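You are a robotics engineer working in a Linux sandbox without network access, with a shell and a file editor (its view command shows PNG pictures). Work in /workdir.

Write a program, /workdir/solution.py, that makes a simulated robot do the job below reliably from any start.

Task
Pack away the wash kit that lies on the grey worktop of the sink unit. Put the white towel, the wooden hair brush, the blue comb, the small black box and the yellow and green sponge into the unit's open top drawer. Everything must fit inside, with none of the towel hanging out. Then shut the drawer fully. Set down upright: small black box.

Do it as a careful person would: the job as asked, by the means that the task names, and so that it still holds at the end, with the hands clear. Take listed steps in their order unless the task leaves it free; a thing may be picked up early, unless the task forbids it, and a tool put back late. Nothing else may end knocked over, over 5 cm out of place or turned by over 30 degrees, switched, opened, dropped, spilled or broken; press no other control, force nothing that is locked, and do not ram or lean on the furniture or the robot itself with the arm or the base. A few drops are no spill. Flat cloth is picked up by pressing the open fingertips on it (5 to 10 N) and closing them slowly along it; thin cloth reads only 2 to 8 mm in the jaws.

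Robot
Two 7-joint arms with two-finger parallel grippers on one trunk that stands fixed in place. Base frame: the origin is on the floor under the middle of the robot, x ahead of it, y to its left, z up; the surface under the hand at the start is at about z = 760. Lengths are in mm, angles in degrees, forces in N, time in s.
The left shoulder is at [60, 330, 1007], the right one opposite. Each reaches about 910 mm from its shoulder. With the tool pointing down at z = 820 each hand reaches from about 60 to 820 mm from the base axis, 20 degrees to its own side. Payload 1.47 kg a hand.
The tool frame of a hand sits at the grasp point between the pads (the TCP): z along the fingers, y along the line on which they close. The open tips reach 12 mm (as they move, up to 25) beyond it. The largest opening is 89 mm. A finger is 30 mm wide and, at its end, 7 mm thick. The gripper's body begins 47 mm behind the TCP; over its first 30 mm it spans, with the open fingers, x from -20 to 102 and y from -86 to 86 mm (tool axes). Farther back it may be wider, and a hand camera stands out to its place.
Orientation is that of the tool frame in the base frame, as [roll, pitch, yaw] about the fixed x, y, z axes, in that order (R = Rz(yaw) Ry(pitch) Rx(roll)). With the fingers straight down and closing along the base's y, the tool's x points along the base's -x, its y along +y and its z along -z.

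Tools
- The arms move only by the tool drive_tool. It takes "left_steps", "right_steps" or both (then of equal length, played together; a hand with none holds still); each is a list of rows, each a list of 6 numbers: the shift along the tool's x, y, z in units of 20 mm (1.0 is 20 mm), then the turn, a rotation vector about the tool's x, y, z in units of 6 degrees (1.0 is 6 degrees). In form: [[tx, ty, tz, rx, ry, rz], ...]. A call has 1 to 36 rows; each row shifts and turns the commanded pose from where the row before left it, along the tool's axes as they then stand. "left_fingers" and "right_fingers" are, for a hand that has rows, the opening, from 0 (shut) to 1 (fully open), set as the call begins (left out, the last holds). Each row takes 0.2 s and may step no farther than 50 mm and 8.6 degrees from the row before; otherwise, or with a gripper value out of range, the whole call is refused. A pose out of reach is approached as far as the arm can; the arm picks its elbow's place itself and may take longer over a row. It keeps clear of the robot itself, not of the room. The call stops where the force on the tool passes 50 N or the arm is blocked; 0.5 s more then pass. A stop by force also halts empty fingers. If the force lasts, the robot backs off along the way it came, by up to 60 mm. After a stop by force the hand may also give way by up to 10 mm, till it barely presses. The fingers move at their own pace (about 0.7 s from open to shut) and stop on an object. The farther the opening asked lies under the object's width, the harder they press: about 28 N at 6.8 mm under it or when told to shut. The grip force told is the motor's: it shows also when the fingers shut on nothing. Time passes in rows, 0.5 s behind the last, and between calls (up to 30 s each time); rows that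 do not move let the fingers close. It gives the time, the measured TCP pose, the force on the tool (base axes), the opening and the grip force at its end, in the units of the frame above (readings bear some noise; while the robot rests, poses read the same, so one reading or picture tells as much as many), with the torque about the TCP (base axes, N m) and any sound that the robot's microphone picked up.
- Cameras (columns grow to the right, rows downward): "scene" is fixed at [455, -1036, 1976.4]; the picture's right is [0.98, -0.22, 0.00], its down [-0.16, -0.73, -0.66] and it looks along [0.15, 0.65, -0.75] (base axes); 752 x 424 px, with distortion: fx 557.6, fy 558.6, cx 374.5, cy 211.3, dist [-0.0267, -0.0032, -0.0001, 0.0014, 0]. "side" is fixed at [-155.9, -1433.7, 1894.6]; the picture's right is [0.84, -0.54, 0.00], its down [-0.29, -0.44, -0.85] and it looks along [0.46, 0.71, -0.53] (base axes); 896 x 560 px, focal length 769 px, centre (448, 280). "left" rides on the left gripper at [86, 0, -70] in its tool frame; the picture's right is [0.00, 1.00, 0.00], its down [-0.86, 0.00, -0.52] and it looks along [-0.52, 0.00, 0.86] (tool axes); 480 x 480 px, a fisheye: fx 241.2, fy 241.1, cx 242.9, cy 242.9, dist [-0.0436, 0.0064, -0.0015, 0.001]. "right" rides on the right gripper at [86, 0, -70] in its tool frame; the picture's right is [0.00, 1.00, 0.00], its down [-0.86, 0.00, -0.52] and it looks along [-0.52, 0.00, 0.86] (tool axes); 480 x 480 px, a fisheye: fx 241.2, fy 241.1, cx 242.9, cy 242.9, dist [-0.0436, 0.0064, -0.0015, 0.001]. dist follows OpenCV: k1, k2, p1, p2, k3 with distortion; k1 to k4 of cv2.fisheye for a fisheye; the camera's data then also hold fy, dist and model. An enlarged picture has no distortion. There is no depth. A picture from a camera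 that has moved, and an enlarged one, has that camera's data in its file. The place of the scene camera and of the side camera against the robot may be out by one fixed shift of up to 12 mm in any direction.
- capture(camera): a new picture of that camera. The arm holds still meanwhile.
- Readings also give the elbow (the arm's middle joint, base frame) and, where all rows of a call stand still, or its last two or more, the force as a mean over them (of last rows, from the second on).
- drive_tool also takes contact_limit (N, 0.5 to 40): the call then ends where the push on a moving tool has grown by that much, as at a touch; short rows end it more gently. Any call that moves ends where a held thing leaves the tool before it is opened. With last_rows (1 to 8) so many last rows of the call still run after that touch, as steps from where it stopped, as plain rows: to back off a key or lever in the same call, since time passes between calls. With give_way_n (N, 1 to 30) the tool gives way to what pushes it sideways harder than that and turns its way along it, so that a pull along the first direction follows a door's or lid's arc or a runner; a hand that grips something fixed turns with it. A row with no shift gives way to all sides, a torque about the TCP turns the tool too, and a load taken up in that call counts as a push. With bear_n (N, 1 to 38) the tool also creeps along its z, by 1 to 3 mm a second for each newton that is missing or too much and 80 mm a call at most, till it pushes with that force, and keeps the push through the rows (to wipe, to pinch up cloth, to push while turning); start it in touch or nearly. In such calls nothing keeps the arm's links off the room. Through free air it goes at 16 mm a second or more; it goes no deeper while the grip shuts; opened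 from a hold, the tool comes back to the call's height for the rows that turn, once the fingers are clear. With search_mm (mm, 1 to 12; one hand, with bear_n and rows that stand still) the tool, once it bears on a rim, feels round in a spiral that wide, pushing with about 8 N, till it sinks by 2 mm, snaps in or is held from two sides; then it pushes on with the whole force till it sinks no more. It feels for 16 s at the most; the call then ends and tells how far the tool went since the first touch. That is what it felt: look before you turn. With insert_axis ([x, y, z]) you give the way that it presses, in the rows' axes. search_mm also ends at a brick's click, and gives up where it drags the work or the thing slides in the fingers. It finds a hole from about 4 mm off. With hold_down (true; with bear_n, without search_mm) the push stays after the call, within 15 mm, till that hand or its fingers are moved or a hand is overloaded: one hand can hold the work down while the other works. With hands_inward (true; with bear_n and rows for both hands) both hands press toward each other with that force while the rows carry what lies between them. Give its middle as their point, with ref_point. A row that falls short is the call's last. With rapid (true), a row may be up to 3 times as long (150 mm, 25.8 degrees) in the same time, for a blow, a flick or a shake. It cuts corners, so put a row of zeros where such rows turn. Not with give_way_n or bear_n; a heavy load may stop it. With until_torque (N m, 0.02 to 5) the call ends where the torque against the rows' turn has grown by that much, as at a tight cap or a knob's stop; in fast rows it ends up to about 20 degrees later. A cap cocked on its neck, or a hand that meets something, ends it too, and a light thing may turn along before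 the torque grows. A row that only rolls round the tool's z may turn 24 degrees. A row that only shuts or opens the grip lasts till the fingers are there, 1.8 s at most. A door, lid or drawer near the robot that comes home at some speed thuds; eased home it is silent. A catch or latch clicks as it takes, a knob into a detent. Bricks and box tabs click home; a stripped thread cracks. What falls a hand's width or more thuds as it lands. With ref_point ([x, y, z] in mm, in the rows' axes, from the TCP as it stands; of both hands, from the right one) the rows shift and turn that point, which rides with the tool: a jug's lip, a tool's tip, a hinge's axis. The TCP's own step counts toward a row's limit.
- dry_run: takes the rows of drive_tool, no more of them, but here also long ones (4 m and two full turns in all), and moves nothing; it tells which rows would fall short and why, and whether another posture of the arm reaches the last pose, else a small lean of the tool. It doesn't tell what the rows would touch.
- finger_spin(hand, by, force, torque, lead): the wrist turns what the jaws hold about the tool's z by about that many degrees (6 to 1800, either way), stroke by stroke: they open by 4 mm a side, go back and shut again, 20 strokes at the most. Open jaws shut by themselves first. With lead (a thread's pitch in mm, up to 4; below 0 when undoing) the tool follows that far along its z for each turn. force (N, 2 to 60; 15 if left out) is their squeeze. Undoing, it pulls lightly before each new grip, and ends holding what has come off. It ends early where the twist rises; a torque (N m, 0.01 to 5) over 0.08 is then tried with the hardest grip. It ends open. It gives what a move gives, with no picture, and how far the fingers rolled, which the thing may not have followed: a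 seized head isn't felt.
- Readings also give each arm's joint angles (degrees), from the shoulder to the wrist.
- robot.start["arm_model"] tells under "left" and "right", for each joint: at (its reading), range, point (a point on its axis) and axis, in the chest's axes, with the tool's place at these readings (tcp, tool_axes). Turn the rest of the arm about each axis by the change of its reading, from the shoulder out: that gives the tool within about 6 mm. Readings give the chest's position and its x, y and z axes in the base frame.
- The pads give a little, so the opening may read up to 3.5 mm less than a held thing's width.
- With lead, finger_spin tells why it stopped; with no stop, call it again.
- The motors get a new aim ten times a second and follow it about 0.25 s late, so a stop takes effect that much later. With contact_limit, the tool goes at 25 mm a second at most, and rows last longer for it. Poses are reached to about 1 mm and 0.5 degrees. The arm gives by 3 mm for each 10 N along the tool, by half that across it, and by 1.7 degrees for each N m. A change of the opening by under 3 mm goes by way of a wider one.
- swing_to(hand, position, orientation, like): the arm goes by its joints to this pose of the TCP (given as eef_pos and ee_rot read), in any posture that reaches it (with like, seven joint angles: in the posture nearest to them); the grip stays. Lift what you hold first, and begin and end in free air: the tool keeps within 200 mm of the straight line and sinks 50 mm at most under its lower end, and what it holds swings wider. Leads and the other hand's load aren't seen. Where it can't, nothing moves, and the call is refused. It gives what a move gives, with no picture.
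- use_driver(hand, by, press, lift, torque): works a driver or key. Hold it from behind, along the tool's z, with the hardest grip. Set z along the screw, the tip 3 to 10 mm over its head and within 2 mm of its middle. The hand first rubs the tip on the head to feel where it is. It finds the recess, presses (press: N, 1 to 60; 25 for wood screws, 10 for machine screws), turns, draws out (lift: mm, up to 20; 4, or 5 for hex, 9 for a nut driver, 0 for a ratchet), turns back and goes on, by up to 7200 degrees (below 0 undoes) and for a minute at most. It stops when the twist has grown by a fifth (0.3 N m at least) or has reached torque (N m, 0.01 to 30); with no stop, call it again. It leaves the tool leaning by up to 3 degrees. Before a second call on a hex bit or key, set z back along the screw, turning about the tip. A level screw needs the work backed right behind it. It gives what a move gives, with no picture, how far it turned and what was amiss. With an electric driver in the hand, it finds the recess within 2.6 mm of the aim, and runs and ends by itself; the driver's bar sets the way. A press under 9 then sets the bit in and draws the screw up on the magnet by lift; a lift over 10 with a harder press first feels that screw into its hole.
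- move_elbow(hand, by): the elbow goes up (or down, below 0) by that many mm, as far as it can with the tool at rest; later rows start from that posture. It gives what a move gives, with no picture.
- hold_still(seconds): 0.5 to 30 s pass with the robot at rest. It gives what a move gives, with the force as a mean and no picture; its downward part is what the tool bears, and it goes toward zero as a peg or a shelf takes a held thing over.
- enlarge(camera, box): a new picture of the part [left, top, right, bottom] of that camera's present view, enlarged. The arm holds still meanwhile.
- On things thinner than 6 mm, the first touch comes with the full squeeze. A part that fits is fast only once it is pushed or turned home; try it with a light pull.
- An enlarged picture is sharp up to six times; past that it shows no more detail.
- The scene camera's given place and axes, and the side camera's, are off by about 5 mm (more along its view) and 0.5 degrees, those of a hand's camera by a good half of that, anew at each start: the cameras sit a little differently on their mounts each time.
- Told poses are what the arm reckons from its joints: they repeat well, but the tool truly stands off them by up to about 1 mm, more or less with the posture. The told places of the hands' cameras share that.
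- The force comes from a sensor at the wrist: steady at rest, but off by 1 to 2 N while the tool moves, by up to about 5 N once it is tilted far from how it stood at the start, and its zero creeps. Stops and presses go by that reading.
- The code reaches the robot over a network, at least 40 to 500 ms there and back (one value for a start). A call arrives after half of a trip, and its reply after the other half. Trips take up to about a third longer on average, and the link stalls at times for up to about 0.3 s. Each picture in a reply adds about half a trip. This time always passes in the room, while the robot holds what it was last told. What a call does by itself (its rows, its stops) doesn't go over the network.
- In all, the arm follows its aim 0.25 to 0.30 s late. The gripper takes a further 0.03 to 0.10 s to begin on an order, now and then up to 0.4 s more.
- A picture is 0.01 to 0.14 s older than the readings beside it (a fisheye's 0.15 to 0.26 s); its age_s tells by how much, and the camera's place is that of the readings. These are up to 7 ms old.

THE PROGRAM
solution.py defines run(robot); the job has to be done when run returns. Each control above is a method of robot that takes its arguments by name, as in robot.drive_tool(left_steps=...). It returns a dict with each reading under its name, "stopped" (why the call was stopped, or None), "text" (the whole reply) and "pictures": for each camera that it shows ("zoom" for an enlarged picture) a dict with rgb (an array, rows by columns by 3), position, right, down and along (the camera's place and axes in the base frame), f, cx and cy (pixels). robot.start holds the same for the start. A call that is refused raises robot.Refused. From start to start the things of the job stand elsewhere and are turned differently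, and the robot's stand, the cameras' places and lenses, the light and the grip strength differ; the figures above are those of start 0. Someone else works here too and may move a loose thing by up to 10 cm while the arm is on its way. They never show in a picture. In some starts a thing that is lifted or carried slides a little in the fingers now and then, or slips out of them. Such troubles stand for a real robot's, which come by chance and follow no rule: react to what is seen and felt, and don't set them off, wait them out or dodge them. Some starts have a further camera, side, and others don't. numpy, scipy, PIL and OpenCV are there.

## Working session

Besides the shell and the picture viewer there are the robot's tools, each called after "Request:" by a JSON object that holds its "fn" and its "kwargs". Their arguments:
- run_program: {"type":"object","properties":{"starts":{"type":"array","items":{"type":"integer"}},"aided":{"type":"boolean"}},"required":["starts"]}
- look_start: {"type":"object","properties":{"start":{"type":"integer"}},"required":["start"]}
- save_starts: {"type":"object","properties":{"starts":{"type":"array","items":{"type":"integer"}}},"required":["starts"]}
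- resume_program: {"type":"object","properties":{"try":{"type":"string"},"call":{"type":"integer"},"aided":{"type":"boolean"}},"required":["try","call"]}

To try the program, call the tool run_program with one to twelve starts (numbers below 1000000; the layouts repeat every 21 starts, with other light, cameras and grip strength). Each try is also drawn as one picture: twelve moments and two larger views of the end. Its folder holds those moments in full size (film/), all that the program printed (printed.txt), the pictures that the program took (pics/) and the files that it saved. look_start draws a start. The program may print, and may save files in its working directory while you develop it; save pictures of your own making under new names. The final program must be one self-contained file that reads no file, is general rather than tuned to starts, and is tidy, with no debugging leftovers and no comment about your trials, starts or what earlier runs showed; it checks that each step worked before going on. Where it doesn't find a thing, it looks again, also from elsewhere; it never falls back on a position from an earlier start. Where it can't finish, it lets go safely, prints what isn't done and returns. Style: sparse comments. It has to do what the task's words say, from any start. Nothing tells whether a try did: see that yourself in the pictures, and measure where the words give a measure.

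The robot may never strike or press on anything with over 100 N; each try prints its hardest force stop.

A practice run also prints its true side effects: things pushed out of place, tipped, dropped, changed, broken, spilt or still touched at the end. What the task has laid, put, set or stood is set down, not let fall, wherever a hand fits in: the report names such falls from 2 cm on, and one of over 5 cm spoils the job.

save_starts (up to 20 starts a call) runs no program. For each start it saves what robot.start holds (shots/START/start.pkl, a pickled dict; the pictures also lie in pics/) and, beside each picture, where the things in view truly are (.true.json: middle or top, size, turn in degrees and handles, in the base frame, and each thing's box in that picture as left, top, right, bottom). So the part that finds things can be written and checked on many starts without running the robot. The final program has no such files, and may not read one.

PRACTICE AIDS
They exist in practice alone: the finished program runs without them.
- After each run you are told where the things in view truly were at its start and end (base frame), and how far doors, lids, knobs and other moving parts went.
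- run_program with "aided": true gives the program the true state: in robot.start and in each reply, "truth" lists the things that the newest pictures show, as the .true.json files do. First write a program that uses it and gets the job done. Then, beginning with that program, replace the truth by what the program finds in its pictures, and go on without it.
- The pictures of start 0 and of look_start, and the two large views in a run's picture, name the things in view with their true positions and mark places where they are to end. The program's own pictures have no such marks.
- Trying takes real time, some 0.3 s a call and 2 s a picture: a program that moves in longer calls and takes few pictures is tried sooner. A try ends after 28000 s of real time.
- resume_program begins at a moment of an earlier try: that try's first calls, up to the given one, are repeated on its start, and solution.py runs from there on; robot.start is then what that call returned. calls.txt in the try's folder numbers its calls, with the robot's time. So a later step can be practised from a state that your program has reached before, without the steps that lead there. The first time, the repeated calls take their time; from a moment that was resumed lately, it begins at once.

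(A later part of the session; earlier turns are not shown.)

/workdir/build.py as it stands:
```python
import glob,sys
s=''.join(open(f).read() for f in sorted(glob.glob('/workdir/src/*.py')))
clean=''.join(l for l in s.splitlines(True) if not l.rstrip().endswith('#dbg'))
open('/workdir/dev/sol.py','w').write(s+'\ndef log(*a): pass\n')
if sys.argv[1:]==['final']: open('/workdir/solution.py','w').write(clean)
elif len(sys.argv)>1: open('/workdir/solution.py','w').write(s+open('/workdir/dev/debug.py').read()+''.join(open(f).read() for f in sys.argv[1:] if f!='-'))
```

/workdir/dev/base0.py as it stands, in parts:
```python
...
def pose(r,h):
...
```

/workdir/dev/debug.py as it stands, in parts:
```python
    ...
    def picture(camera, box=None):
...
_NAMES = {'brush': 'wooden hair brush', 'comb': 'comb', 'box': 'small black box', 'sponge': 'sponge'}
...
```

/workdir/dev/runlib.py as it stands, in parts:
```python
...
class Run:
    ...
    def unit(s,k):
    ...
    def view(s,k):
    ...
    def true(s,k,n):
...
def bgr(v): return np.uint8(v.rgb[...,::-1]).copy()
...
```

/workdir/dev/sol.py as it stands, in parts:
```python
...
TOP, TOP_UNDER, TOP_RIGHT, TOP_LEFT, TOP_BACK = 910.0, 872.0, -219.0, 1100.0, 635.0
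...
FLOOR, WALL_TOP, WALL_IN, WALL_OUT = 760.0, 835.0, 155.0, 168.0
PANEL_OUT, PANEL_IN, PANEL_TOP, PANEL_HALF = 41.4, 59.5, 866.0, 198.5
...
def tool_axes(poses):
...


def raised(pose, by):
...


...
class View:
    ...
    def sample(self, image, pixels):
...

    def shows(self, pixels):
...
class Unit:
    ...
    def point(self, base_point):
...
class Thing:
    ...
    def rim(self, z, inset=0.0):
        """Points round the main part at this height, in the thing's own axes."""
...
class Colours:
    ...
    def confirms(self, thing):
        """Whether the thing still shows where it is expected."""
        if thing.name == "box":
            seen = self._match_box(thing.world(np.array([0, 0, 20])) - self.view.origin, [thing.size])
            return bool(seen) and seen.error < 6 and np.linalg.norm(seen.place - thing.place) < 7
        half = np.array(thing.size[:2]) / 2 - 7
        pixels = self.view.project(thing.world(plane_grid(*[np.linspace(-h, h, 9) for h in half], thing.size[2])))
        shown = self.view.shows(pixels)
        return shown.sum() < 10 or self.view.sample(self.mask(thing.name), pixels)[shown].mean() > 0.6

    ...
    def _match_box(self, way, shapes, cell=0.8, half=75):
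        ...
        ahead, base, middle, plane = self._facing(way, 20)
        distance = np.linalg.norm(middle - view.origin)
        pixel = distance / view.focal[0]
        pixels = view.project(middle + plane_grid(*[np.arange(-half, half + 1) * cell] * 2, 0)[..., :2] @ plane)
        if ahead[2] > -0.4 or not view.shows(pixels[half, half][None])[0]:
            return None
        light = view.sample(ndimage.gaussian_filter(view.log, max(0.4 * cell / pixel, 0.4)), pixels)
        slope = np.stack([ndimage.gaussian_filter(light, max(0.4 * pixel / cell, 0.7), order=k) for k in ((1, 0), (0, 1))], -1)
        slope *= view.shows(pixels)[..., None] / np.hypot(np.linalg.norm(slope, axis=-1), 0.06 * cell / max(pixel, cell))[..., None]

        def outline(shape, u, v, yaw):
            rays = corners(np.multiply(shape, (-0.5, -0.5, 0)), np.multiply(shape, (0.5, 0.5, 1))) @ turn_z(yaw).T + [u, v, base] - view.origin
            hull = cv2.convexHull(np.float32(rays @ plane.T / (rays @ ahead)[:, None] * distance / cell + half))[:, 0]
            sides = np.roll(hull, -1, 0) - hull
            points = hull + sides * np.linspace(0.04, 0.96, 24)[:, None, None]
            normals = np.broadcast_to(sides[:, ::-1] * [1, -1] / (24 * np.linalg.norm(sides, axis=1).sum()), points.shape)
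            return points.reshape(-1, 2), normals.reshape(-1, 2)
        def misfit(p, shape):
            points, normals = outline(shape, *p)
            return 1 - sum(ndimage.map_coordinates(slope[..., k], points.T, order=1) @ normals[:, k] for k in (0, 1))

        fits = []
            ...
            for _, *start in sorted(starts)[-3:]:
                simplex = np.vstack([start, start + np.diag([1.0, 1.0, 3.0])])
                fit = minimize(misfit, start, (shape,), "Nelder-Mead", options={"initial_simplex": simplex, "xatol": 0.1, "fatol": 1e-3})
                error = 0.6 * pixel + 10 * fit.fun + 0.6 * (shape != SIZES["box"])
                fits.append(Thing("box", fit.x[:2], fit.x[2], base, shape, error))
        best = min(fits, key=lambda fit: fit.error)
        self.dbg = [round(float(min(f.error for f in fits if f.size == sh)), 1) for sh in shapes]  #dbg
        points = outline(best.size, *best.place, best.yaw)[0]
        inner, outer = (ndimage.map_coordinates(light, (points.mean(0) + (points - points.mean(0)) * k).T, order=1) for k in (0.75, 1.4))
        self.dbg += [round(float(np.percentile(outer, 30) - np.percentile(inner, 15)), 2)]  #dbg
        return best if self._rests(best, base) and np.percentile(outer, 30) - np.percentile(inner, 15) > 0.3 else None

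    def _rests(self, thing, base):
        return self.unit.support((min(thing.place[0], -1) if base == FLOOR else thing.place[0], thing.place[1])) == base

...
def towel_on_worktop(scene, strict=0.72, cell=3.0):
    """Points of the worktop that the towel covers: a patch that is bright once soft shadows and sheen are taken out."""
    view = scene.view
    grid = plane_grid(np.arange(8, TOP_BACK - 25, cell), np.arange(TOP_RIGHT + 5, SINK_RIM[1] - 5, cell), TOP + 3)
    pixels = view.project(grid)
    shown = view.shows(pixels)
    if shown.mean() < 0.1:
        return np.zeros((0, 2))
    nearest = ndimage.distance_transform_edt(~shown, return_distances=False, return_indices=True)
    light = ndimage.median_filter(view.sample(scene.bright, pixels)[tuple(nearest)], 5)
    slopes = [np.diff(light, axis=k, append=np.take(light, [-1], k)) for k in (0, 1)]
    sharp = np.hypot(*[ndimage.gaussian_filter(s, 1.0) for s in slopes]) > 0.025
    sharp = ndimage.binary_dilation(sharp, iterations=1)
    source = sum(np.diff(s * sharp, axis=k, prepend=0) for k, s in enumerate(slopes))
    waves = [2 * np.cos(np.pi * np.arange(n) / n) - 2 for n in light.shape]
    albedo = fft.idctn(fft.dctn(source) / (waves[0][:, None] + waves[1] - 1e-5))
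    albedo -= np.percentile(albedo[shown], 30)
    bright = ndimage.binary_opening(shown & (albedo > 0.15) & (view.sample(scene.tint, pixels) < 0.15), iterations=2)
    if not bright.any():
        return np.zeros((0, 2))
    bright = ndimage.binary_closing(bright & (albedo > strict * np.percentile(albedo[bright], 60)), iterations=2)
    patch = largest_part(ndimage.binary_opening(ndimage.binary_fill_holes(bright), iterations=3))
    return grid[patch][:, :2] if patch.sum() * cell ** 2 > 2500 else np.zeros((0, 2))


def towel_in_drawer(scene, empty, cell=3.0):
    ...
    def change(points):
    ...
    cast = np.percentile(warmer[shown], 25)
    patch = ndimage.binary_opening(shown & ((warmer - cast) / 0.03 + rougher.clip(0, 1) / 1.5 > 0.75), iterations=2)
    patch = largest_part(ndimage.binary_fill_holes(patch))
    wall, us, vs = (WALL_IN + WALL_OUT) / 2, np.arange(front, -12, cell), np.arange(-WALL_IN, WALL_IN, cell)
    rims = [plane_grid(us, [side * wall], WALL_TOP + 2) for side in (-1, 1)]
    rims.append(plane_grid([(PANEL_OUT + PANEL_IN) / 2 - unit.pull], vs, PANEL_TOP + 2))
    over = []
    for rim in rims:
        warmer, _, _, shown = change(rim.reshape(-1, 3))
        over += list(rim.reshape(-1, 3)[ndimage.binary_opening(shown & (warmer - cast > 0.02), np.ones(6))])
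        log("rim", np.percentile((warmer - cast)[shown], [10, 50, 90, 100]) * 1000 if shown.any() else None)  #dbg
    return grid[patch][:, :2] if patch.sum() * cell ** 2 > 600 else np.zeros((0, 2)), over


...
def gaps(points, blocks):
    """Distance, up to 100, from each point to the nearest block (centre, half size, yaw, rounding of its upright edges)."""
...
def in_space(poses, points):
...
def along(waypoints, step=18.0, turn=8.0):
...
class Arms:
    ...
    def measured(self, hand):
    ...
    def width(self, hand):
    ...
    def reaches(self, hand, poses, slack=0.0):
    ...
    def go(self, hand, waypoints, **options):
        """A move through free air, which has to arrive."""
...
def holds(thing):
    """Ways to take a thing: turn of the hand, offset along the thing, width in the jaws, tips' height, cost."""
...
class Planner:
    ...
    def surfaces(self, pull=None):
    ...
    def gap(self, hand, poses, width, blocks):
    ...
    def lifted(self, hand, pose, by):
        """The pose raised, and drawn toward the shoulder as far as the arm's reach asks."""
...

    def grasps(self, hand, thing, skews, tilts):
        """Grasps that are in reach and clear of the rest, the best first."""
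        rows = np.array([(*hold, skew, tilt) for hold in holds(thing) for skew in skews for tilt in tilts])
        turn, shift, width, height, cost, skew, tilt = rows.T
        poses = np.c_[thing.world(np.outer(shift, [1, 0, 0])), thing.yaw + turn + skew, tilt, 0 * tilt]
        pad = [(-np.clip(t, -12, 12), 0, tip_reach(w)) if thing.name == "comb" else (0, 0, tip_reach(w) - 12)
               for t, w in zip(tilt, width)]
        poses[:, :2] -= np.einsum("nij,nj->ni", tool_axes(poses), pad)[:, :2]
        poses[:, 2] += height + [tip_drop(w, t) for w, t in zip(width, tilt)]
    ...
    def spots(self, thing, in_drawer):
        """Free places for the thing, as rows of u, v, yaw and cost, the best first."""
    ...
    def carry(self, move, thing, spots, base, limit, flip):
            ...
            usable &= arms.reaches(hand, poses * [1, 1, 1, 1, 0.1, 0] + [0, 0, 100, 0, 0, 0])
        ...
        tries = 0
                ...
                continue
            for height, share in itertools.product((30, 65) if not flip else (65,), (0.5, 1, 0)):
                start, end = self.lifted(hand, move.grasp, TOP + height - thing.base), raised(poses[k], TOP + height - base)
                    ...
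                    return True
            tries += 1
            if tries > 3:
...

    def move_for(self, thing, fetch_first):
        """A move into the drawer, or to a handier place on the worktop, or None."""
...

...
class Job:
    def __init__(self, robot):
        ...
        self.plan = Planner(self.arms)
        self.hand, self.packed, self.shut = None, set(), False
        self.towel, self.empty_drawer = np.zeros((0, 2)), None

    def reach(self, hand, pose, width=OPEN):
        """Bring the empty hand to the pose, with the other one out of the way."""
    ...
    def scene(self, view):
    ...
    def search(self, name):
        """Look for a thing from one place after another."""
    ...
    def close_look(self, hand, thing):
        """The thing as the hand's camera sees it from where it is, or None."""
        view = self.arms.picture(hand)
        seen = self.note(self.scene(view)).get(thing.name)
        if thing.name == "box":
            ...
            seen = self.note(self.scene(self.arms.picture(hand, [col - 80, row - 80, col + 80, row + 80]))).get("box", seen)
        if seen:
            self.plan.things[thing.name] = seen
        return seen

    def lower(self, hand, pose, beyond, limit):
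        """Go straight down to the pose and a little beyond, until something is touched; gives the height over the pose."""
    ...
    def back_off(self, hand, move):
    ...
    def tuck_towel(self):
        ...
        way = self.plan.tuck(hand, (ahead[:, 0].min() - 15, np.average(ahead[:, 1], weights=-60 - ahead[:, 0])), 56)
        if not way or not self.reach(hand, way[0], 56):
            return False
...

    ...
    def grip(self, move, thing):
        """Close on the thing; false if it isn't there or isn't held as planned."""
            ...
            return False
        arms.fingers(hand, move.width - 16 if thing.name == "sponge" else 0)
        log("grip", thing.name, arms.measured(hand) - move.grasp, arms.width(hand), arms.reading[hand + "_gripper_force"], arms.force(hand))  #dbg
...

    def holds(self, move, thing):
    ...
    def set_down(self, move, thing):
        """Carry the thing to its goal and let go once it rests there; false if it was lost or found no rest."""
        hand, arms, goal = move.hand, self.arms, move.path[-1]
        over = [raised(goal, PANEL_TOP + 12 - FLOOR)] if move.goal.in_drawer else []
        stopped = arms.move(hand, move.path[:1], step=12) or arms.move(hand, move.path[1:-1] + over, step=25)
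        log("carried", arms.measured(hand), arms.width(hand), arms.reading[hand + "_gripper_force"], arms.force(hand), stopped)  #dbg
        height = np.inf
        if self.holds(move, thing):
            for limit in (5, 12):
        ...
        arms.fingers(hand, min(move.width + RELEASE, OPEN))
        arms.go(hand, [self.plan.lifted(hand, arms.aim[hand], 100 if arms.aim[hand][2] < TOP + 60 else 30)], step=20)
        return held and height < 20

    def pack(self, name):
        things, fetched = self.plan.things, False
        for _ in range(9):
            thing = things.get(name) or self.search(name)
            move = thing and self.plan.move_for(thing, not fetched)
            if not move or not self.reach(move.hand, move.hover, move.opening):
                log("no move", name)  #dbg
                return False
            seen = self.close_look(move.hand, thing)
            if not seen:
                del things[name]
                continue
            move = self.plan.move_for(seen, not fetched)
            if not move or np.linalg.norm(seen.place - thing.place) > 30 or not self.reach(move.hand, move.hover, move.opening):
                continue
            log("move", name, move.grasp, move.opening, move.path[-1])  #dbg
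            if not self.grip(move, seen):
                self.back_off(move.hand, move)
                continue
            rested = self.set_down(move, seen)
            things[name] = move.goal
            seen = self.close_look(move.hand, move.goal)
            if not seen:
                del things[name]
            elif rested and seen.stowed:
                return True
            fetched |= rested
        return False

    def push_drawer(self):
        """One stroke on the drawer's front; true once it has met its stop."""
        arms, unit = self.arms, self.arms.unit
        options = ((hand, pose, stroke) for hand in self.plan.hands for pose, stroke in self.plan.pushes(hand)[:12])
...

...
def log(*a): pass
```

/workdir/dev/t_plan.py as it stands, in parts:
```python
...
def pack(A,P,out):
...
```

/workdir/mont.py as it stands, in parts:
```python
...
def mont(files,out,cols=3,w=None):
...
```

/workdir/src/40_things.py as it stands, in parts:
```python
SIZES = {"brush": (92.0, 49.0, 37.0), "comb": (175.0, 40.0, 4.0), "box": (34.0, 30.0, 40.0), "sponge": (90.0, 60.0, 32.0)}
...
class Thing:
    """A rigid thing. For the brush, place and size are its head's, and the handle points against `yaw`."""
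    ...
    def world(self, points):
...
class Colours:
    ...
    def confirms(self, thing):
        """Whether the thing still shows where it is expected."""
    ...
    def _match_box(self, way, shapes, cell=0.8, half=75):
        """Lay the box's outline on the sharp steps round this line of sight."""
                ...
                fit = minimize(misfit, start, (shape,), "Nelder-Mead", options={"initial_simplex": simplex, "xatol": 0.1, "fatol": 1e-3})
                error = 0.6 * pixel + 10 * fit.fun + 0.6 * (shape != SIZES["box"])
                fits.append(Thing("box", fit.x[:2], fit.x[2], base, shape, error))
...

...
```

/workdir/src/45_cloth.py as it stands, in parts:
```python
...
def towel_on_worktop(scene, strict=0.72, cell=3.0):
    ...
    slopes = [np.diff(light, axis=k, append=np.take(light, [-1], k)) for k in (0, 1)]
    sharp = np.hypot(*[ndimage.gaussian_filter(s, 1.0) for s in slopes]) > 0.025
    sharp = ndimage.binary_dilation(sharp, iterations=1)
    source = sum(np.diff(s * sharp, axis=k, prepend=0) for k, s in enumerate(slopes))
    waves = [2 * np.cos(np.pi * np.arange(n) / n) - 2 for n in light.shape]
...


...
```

Request:
{"fn": "resume_program", "kwargs": {"try": "008_start0", "call": 119, "aided": true}}

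```text
start 0: the program ran to its end; ended at 225 s after 11 calls; force stops 0; side effects: wide comb tipped; wide comb was dropped, not set down; comb was let fall 13 cm into its place; picture: runs/011_start0/film.png
truly, at the start (base frame, mm): white neck towel middle [874.0, -497.0, 913.0], its own corners [[707.0, -394.0, 920.0], [699.0, -569.0, 913.0], [1031.0, -585.0, 920.0], [1039.0, -411.0, 913.0]], 100% lying open; top wash unit drawer inside top [541.0, -380.0, 760.0], turned -90.0 degrees; wooden hair brush middle [802.0, -318.0, 928.0], turned -159.0 degrees; comb middle [786.0, -240.0, 912.0], turned 180.0 degrees; sponge middle [892.0, -163.0, 926.0]; small black box middle [871.0, -57.0, 930.0], turned -128.0 degrees; top wash unit drawer middle [476.0, -380.0, 780.0], slid to 350.0 (shut 0.0, open 475.0)
truly, at the end (base frame, mm): white neck towel middle [571.0, -398.0, 778.0], its own corners [[525.0, -360.0, 778.0], [517.0, -494.0, 766.0], [605.0, -455.0, 765.0], [521.0, -349.0, 764.0]], 31% lying open; top wash unit drawer inside top [541.0, -380.0, 760.0], turned -90.0 degrees; wooden hair brush middle [510.0, -464.0, 783.0], turned -177.0 degrees; comb middle [510.0, -437.0, 791.0], turned 151.0 degrees; sponge middle [892.0, -163.0, 926.0]; small black box middle [871.0, -57.0, 930.0], turned -128.0 degrees; top wash unit drawer middle [476.0, -380.0, 780.0], slid to 350.0 (shut 0.0, open 475.0)
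truly, parts that move: top wash unit drawer slides from 0 (shut) to 475 (open) mm: 350 at the start, 350 to 350 on the way, 350 at the end; second wash unit drawer slides from 0 (shut) to 475 (open) mm: 0 at the start, 0 to 0 on the way, 0 at the end; third wash unit drawer slides from 0 (shut) to 475 (open) mm: 0 at the start, 0 to 0 on the way, 0 at the end
216 (126 19 935 0.1 -0.2 -0.1) 40.0 27.9 ('(1.5 -0.2 23)', 0, 180.0)
218 (125 19 964 0.1 -0.2 -0.1) 40.0 28.4 ('(1.6 -0.6 22)', 0, -180.0)
220 (74 7.6 963 -15 -0.1 0.1) 40.0 27.7 ('(0.9 0.1 22)', 0, 165.0)
221 (23 -5.0 964 -30 -0.4 0.0) 40.0 27.8 ('(1.3 -0.8 23)', 0, 150.0)
223 (-28 -17 964 -45 -0.5 0.0) 40.0 27.9 ('(1.0 -0.6 23)', 0, 135.0)
225 (-73 -28 964 -58 0.1 0.1) 0.0 23.1 ('(27 8.5 173)', 51, 151.0)
stopped in row 4 (right hand): the held thing left the tool; the commanded pose is now the measured one
```

```bash
cd /workdir && python3 - <<'EOF'
p='/workdir/src/45_cloth.py'
s=open(p).read()
s=s.replace('''    return grid[patch][:, :2] if patch.sum() * cell ** 2 > 2500 else np.zeros((0, 2))
''','''    border = patch & ndimage.binary_dilation(~patch) & ndimage.binary_erosion(shown, iterations=3)
    edged = ndimage.binary_dilation(np.hypot(*[ndimage.gaussian_filter(s, 1.0) for s in slopes]) > 0.03, iterations=2)
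    grain = view.sample(scene.grain(0.7, 2.0, 11), pixels)
    log("towel patch", patch.sum() * 9 / 1000, border.any() and edged[border].mean() * 100, patch.any() and np.percentile(grain[patch], 30) / np.percentile(grain[shown & ~patch], 30) * 100)  #dbg
    real = patch.sum() * cell ** 2 > 2500 and border.any() and edged[border].mean() > 0.5
    return grid[patch & real][:, :2]
''')
open(p,'w').write(s)
p='/workdir/src/40_things.py'
s=open(p).read()
s=s.replace('''        slope *= view.shows(pixels)[..., None] / np''','''        shown = np.float32(view.shows(pixels))
        slope *= shown[..., None] / np''')
s=s.replace('''            return 1 - sum(ndimage.map_coordinates(slope[..., k], points.T, order=1) @ normals[:, k] for k in (0, 1))
''','''            match = sum(ndimage.map_coordinates(slope[..., k], points.T, order=1) @ normals[:, k] for k in (0, 1))
            share = ndimage.map_coordinates(shown, points.T, order=1) @ np.linalg.norm(normals, axis=1)
            return 1 - match / (0.25 + 0.75 * share)
''')
open(p,'w').write(s)
EOF
python3 build.py; cd dev; cat > v7.py <<'EOF'
from runlib import *
import sol
def lg(*a): print('  ',*[x if isinstance(x,str) else round(float(x)) for x in a],end='')
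sol.log=lg
for r,ks in [('6',(2,3,4,5,6,7)),('7.0',(2,3,4)),('7.13',(2,3,4)),('7.19',(2,3,4)),('7.3',(2,3,4)),('8.3',(3,4,5,6,7,8)),('8.0',(4,5,6)),('8.1',(4,5,6))]:
    R=Run(r)
    for k in ks:
        print(r,k,end=''); sc=R.scene(k); a=towel_on_worktop(sc); b=towel_on_worktop(sc,0); print(' ->',len(a)*9//1000,len(b)*9//1000)
EOF
python3 v7.py; python3 v6.py 8.3 25 28 31 | cut -c1-150; python3 v6.py 7 | grep -v '\[\]' | awk '$0 ~ /e[3-5]\.|MISS/' | cut -c1-120
```

```text
6 2   towel patch 57 100 29   towel patch 58 100 29 -> 56 58
6 3   towel patch 58 99 29   towel patch 78 84 28 -> 57 78
6 4   towel patch 54 98 42   towel patch 75 97 43 -> 54 74
6 5   towel patch 57 100 33   towel patch 62 90 33 -> 57 61
6 6   towel patch 49 98 39   towel patch 62 99 40 -> 48 62
6 7 -> 0 0
7.0 2   towel patch 44 100 37   towel patch 46 100 37 -> 44 45
7.0 3   towel patch 60 98 34   towel patch 64 99 35 -> 60 63
7.0 4   towel patch 30 78 44   towel patch 44 100 44 -> 30 44
7.13 2   towel patch 35 100 27   towel patch 36 100 27 -> 34 35
7.13 3   towel patch 59 98 27   towel patch 61 99 27 -> 59 61
7.13 4   towel patch 40 76 40   towel patch 47 86 39 -> 39 47
7.19 2   towel patch 35 100 35   towel patch 36 100 35 -> 35 35
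7.19 3   towel patch 59 97 33   towel patch 62 99 33 -> 59 61
7.19 4   towel patch 42 81 43   towel patch 53 100 42 -> 41 53
7.3 2   towel patch 56 100 26   towel patch 58 100 26 -> 56 58
7.3 3   towel patch 60 97 27   towel patch 80 93 27 -> 59 80
7.3 4   towel patch 50 99 38   towel patch 65 89 40 -> 49 65
8.3 3   towel patch 56 100 26   towel patch 58 100 26 -> 56 58
8.3 4   towel patch 59 98 27   towel patch 79 93 28 -> 59 78
8.3 5   towel patch 49 99 38   towel patch 65 92 40 -> 49 65
8.3 6   towel patch 39 36 66   towel patch 39 36 66 -> 0 0
8.3 7   towel patch 28 45 78   towel patch 28 45 78 -> 0 0
8.3 8 -> 0 0
8.0 4   towel patch 60 98 35   towel patch 63 98 35 -> 59 63
8.0 5   towel patch 39 78 43   towel patch 49 100 43 -> 38 49
8.0 6 -> 0 0
8.1 4   towel patch 57 93 29   towel patch 75 84 29 -> 57 74
8.1 5   towel patch 49 100 37   towel patch 64 99 38 -> 49 63
8.1 6 -> 0 0
8.3   25z | box  2.2  2.1 y -1 e2.4! d406 0.9s [[2.6, 2.8, 2.4, 0.93]]
8.3   28  | box  4.0 -79.2 y-87 e5.6  d116 0.8s [[5.6, 6.3, 6.6, 0.94]]
8.3   31  | box  4.3 -79.4 y-88 e5.6  d116 0.8s [[5.6, 6.3, 6.6, 0.91]]
7.0    3  | box  2.2 -8.4 y-62 e4.8  d504 1.2s [[4.8, 5.4, 5.4, 1.06], [6.3, 6.8, 6.2, 0.76]]
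7.13   1  | box MISSED d457            1.1s [[6.5, 6.4, 6.1, 0.32]]
7.13   2  | box -168.1 86.6 y-42 e5.8! d389 1.6s [[7.0, 5.8, 5.9, 0.63]]
7.13   8  | box MISSED d458            1.1s [[6.4, 6.2, 6.1, 0.4]]
7.3    7  | box 154.0 20.9 y-89 e5.1  d265 1.1s [[5.1, 5.6, 5.7, 0.33], [7.2, 7.4, 7.9, 1.23]]
```

```bash
cd /workdir && python3 - <<'EOF'
p='/workdir/src/45_cloth.py'
s=open(p).read()
s=s.replace('''    grain = view.sample(scene.grain(0.7, 2.0, 11), pixels)
''','').replace(", patch.any() and np.percentile(grain[patch], 30) / np.percentile(grain[shown & ~patch], 30) * 100","").replace("edged[border].mean() > 0.5","edged[border].mean() > 0.62")
s=s.replace('''    sharp = np.hypot(*[ndimage.gaussian_filter(s, 1.0) for s in slopes]) > 0.025
    sharp = ndimage.binary_dilation(sharp, iterations=1)
''','''    steep = np.hypot(*[ndimage.gaussian_filter(s, 1.0) for s in slopes])
    sharp = ndimage.binary_dilation(steep > 0.025)
''').replace("ndimage.binary_dilation(np.hypot(*[ndimage.gaussian_filter(s, 1.0) for s in slopes]) > 0.03, iterations=2)","ndimage.binary_dilation(steep > 0.03, iterations=2)")
open(p,'w').write(s)
p='/workdir/src/40_things.py'
s=open(p).read()
s=s.replace('0.6 * (shape != SIZES["box"])','(0.4 + 0.6 * pixel) * (shape != SIZES["box"])')
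open(p,'w').write(s)
EOF
python3 build.py; cd dev; python3 - <<'EOF'
from runlib import *
ims=[]
for r,k in (('8.3',19),('8.3',28),('8.3',31),('8.0',30),('8.0',35),('6',24)):
    R=Run(r); sc=R.scene(k); t=R.true(k,'box'); th=Thing('box',t[0],t[1],TOP if t[2]>900 else FLOOR,SIZES['box'])
    f=sc._match_box(th.world(np.array([0,0,20]))-sc.view.origin,[th.size]); print(r,k,sc.confirms(th),f and (f.place-th.place,f.error,f.base),sc.dbg)
    im=bgr(sc.view); im[~sc.view.clear]//=2; im[~sc.view.clear,2]+=60; ims.append(im[120:420,90:390])
mont(ims,'../pics/m.png',6)
EOF
```

```text
8.3 19 True (array([-1.48538666,  1.37445396]), np.float64(1.775942933541961), 910.0) [1.8, 0.93]
8.3 28 False None [4.2, -0.08]
8.3 31 False None [4.7, -0.09]
8.0 30 True (array([ 3.40475261, -5.34081675]), np.float64(3.8891890082581306), 910.0) [3.9, 0.5]
8.0 35 True (array([-0.98411764, -2.37799142]), np.float64(1.027747933476838), 910.0) [1.0, 1.1]
6 24 True (array([-1.66666696,  1.3003431 ]), np.float64(1.4075982008107837), 910.0) [1.4, 0.79]
```

View /workdir/pics/m.png

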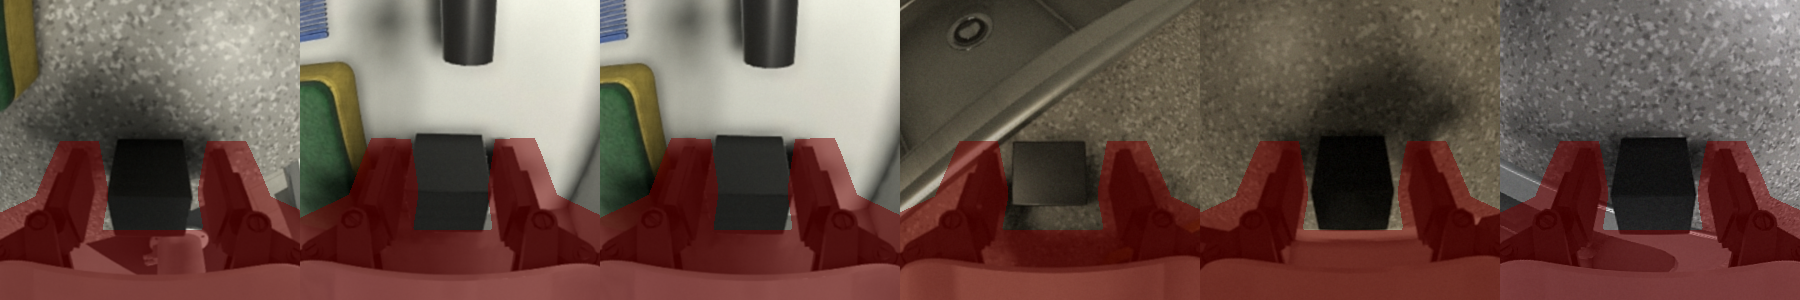

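```bash
cd /workdir && python3 - <<'EOF'
def sub(p, *pairs):
    p='/workdir/src/'+p; s=open(p).read()
    for a,b in pairs:
        assert a in s, a
        s=s.replace(a,b)
    open(p,'w').write(s)
open('/workdir/dev/ed.py','w').write('''def sub(p, *pairs):
    import glob
    p=glob.glob('/workdir/src/'+p+'*')[0]; s=open(p).read()
    for a,b in pairs:
        if isinstance(a,tuple):
            i=s.index(a[0]); j=s.index(a[1],i) if a[1] else len(s); s=s[:i]+b+s[j:]
        else:
            assert s.count(a)==1, (s.count(a),a)
            s=s.replace(a,b)
    open(p,'w').write(s)
''')
import sys; sys.path.insert(0,'/workdir/dev'); from ed import sub
sub('40',
('''            return bool(seen) and seen.error < 6 and np.linalg.norm(seen.place - thing.place) < 7
''','''            if seen and seen.error < 5:
                return np.linalg.norm(seen.place - thing.place) < 9
'''),
(("        inner, outer = (ndimage.map","\n    def _rests"),'''        inner, outer = ((points.mean(0) + (points - points.mean(0)) * k).T for k in (0.75, 1.4))
        around = ndimage.map_coordinates(light, outer, order=1)[ndimage.map_coordinates(shown, outer, order=1) > 0.9]
        dark = len(around) and np.percentile(around, 30) - np.percentile(ndimage.map_coordinates(light, inner, order=1), 15) > 0.3
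        return best if dark and self._rests(best, base) else None
'''))
sub('45',
("        warmer, _, _, shown = change(rim.reshape(-1, 3))\n","        warmer, _, lighter, shown = change(rim.reshape(-1, 3))\n"),
("shown & (warmer - cast > 0.02), np.ones(6))])","shown & ((warmer - cast > 0.02) | (lighter < -0.45)), np.ones(4))])"),
("[10, 50, 90, 100]) * 1000 if shown.any() else None)","[10, 50, 90, 100]) * 1000 if shown.any() else None, shown.any() and lighter[shown].min() * 100)"),
)
sub('60',
(("            for height, share in itertools.product(","            tries += 1"),'''            for path in self.carry_paths(move, thing, poses[k], base, flip):
                steps = np.vstack([path[0], along(path[:-1])])
                if (arms.reaches(hand, steps, 3).all() and gaps(in_space(steps, load), others + surfaces).min() > 8
                        and self.gap(hand, steps, move.width, others + surfaces).min() > 5):
                    move.path, move.goal = path, Thing(thing.name, spots[k, :2], spots[k, 2], base, size)
                    return True
'''),
('''    def move_for(self''','''    def carry_paths(self, move, thing, goal, base, flip):
        """Ways from the grasp to the goal: low ones first, and into or out of the drawer only over the worktop's front edge."""
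        heights = [FLOOR + 52] * (thing.in_drawer and base == FLOOR) + [TOP + 30] * (not flip) + [TOP + 65]
        for height, back, share in itertools.product(heights, (0, 50, 100) if thing.in_drawer else (0,), (0.5, 1, 0)):
            clear = raised(move.grasp, FLOOR + 52 - thing.base)
            path = [clear, clear - [back, 0, 0, 0, 0, 0]] if thing.in_drawer else []
            start = self.lifted(move.hand, move.grasp - [back, 0, 0, 0, 0, 0], height - thing.base)
            end = raised(goal, height - base)
            via = start + share * (end - start)
            via[:3] = (start[:3] + end[:3]) / 2
            if (base == FLOOR) != thing.in_drawer:
                outer = start if base == FLOOR else end
                via[:2] = min(outer[0], 70), np.clip(outer[1], -90, 90)
            over = [raised(goal, PANEL_TOP + 12 - FLOOR)] if base == FLOOR and height > TOP else []
            path += [start, via, end, *over, goal]
            yield [pose for pose, last in zip(path, [move.grasp] + path) if np.abs(pose - last).max() > 1]

    def move_for(self'''),
)
sub('70',
("        self.hand, self.packed, self.shut = None, set(), False\n","        self.hand, self.packed, self.fallen, self.shut = None, set(), set(), False\n"),
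("        if not way or not self.reach(hand, way[0], 56):","        if not way or way[1][-1, 0] - way[1][0, 0] < 35 or not self.reach(hand, way[0], 56):"),
("move.width - 16 if","move.width - 22 if"),
('''        over = [raised(goal, PANEL_TOP + 12 - FLOOR)] if move.goal.in_drawer else []
''',''),
("move.path[1:-1] + over, step=25)","move.path[1:-1], step=25)"),
('''        height = np.inf
''','''        log_held(self, move, thing)  #dbg
        height = np.inf
'''),
('''        arms.go(hand, [self.plan.lifted(hand, arms.aim[hand], 100 if arms.aim[hand][2] < TOP + 60 else 30)], step=20)
''','''        arms.go(hand, [self.plan.withdrawn(hand, arms.aim[hand], arms.width(hand))], step=20)
'''),
(("    def pack(self","    def push_drawer"),'''    def pack(self, name):
        """Bring the thing into the drawer; one that has slipped is picked up again and set down, where the hand fits in."""
        things, fetched = self.plan.things, False
        for _ in range(9):
            thing = things.get(name) or self.search(name)
            if not thing:
                return False
            move = self.plan.move_for(thing, not fetched)
            if not move or not self.reach(move.hand, move.hover, move.opening):
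                log("no move", name)  #dbg
                break
            seen = self.close_look(move.hand, thing)
            if not seen:
                continue
            if seen.stowed and name not in self.fallen:
                return True
            move = self.plan.move_for(seen, not fetched)
            if not move or np.linalg.norm(seen.place - thing.place) > 30 or not self.reach(move.hand, move.hover, move.opening):
                continue
            log("move", name, move.grasp, move.opening, move.path[-1], len(move.path))  #dbg
            if not self.grip(move, seen):
                self.back_off(move.hand, move)
                continue
            rested = self.set_down(move, seen)
            (self.fallen.discard if rested else self.fallen.add)(name)
            seen = self.close_look(move.hand, move.goal)
            if seen and seen.stowed and rested:
                return True
            fetched |= rested
        return name in things and things[name].stowed

'''),
('''        view = self.arms.picture(hand)
        seen =''','''        self.plan.things[thing.name] = thing
        view = self.arms.picture(hand)
        seen ='''),
('''        if seen:
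            self.plan.things[thing.name] = seen
        return seen''','''        self.plan.things[thing.name] = seen
        if not seen:
            del self.plan.things[thing.name]
        return seen'''),
)
sub('60',
('''    def grasps(self''','''    def withdrawn(self, hand, pose, width):
        """Where the open hand goes after letting go: up if it can, else back from the worktop's edge."""
        by, blocks = 100 if pose[2] < TOP + 60 else 30, self.surfaces()[:1]
        options = [self.lifted(hand, pose - [back, 0, 0, 0, 0, 0], by * share) for share in (1, 0.5) for back in (0, 40, 80)]
        return max(options, key=lambda end: min(self.gap(hand, np.linspace(pose, end, 6)[1:], width, blocks).min(), 5))

    def grasps(self'''))
open('/workdir/dev/debug.py','a').write('''def log_held(job, move, thing):
    if "truth" not in job.arms.robot.start or not job.holds(move, thing): return
    job.arms.picture(move.hand)
    t = [t for t in job.arms.shot["truth"] if t["name"] == _NAMES[thing.name]]
    if not t: return log("held ?", thing.name)
    p = job.arms.measured(move.hand); t = t[0]
    was = (thing.world(np.array([-45.5 * (thing.name == "brush"), 0, thing.size[2] / 2])) - move.grasp[:3]) @ tool_axes(move.grasp)
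    log("held", thing.name, (job.arms.unit.point(t["centre"]) - p[:3]) @ tool_axes(p) - was, "tilt", t.get("tilt"))
''')
EOF
python3 build.py - && cd dev && cat t_plan.py | head -40
```

```text
from sol import *
import pickle,json,sys,time
from camlib import truth
from t_things import true_unit,true_thing,NAMES
J=json.load(open('jugs.json'))
class Fake:
    Refused=Exception
    def __init__(s,i): s.start=pickle.load(open(f'../shots/{i}/start.pkl','rb'))
    def dry_run(s,**k): return {'text':'ok'}
def setup(i):
    U=true_unit(i);T=truth(i); A=Arms(Fake(i)); A.set_unit(U); P=Planner(A); P.jug=np.array(J[str(i)][:2])
    for n in NAMES:
        p,y=true_thing(T,n,U); P.things[n]=Thing(n,p,y,TOP,SIZES[n])
    return A,P
def f(p): return '('+' '.join('%.0f'%x for x in p)+')'
def pack(A,P,out):
    ok=True
    for n in NAMES:
        fetched=False
        for k in range(3):
            t=time.time(); m=P.move_for(P.things[n],not fetched)
            if not m: out.append(f'   {n} NO MOVE {f(P.things[n].place)} {P.things[n].yaw:.0f} {time.time()-t:.1f}s'); ok=False; break
            r=P.route(m.hand,m.hover,m.opening)
            out.append(f'   {n} {m.hand} {f(m.grasp[:5])} o{m.opening:.0f} s{A.stretch(m.hand,m.grasp)[0]:.0f} j{P.gap(m.hand,m.grasp,m.opening,P.jug_blocks())[0]:.0f} h{m.path[0][2]-m.grasp[2]:.0f} -> {f(m.path[-1][:5])} s{A.stretch(m.hand,m.path[-1])[0]:.0f} {"" if m.goal.in_drawer else "FETCH"} route {len(r) if r else "NONE"} {time.time()-t:.1f}s')
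            P.things[n]=m.goal; A.aim[m.hand]=m.path[-2]+[0,0,60,0,0,0]; fetched=True
            if m.goal.in_drawer: break
    return ok
if __name__=='__main__':
  for i in map(int,sys.argv[1:]):
    A,P=setup(i); out=[]
    print(i,[ (h,len(P.route(h,P.park(h),OPEN) or [])) for h in P.hands],[f(next(P.viewpoints(P.hands[0],t,d,o),[])) for t,d,o in (((-130,0,780),390,0),((220,200,910),380,20),((280,-60,910),380,-20))])
    A.aim[P.hands[0]]=next(P.viewpoints(P.hands[0],(-130,0,780),390))
    pack(A,P,out); print('\n'.join(out))
```

```bash
cd /workdir/dev && (python3 t_plan.py 0 1 2 3 4 5 6 7 8 9 10 > /tmp/p1 & python3 t_plan.py 11 12 13 14 15 16 17 18 19 20 > /tmp/p2; wait); cat /tmp/p1 /tmp/p2 | grep -E "NO|Error" ; cat /tmp/p1 /tmp/p2 | grep -c FETCH; cat /tmp/p1 /tmp/p2 | awk '{print $NF}' | grep 's$' | sort -n | tail -2
```

```text
10
0.3s
0.9s
```

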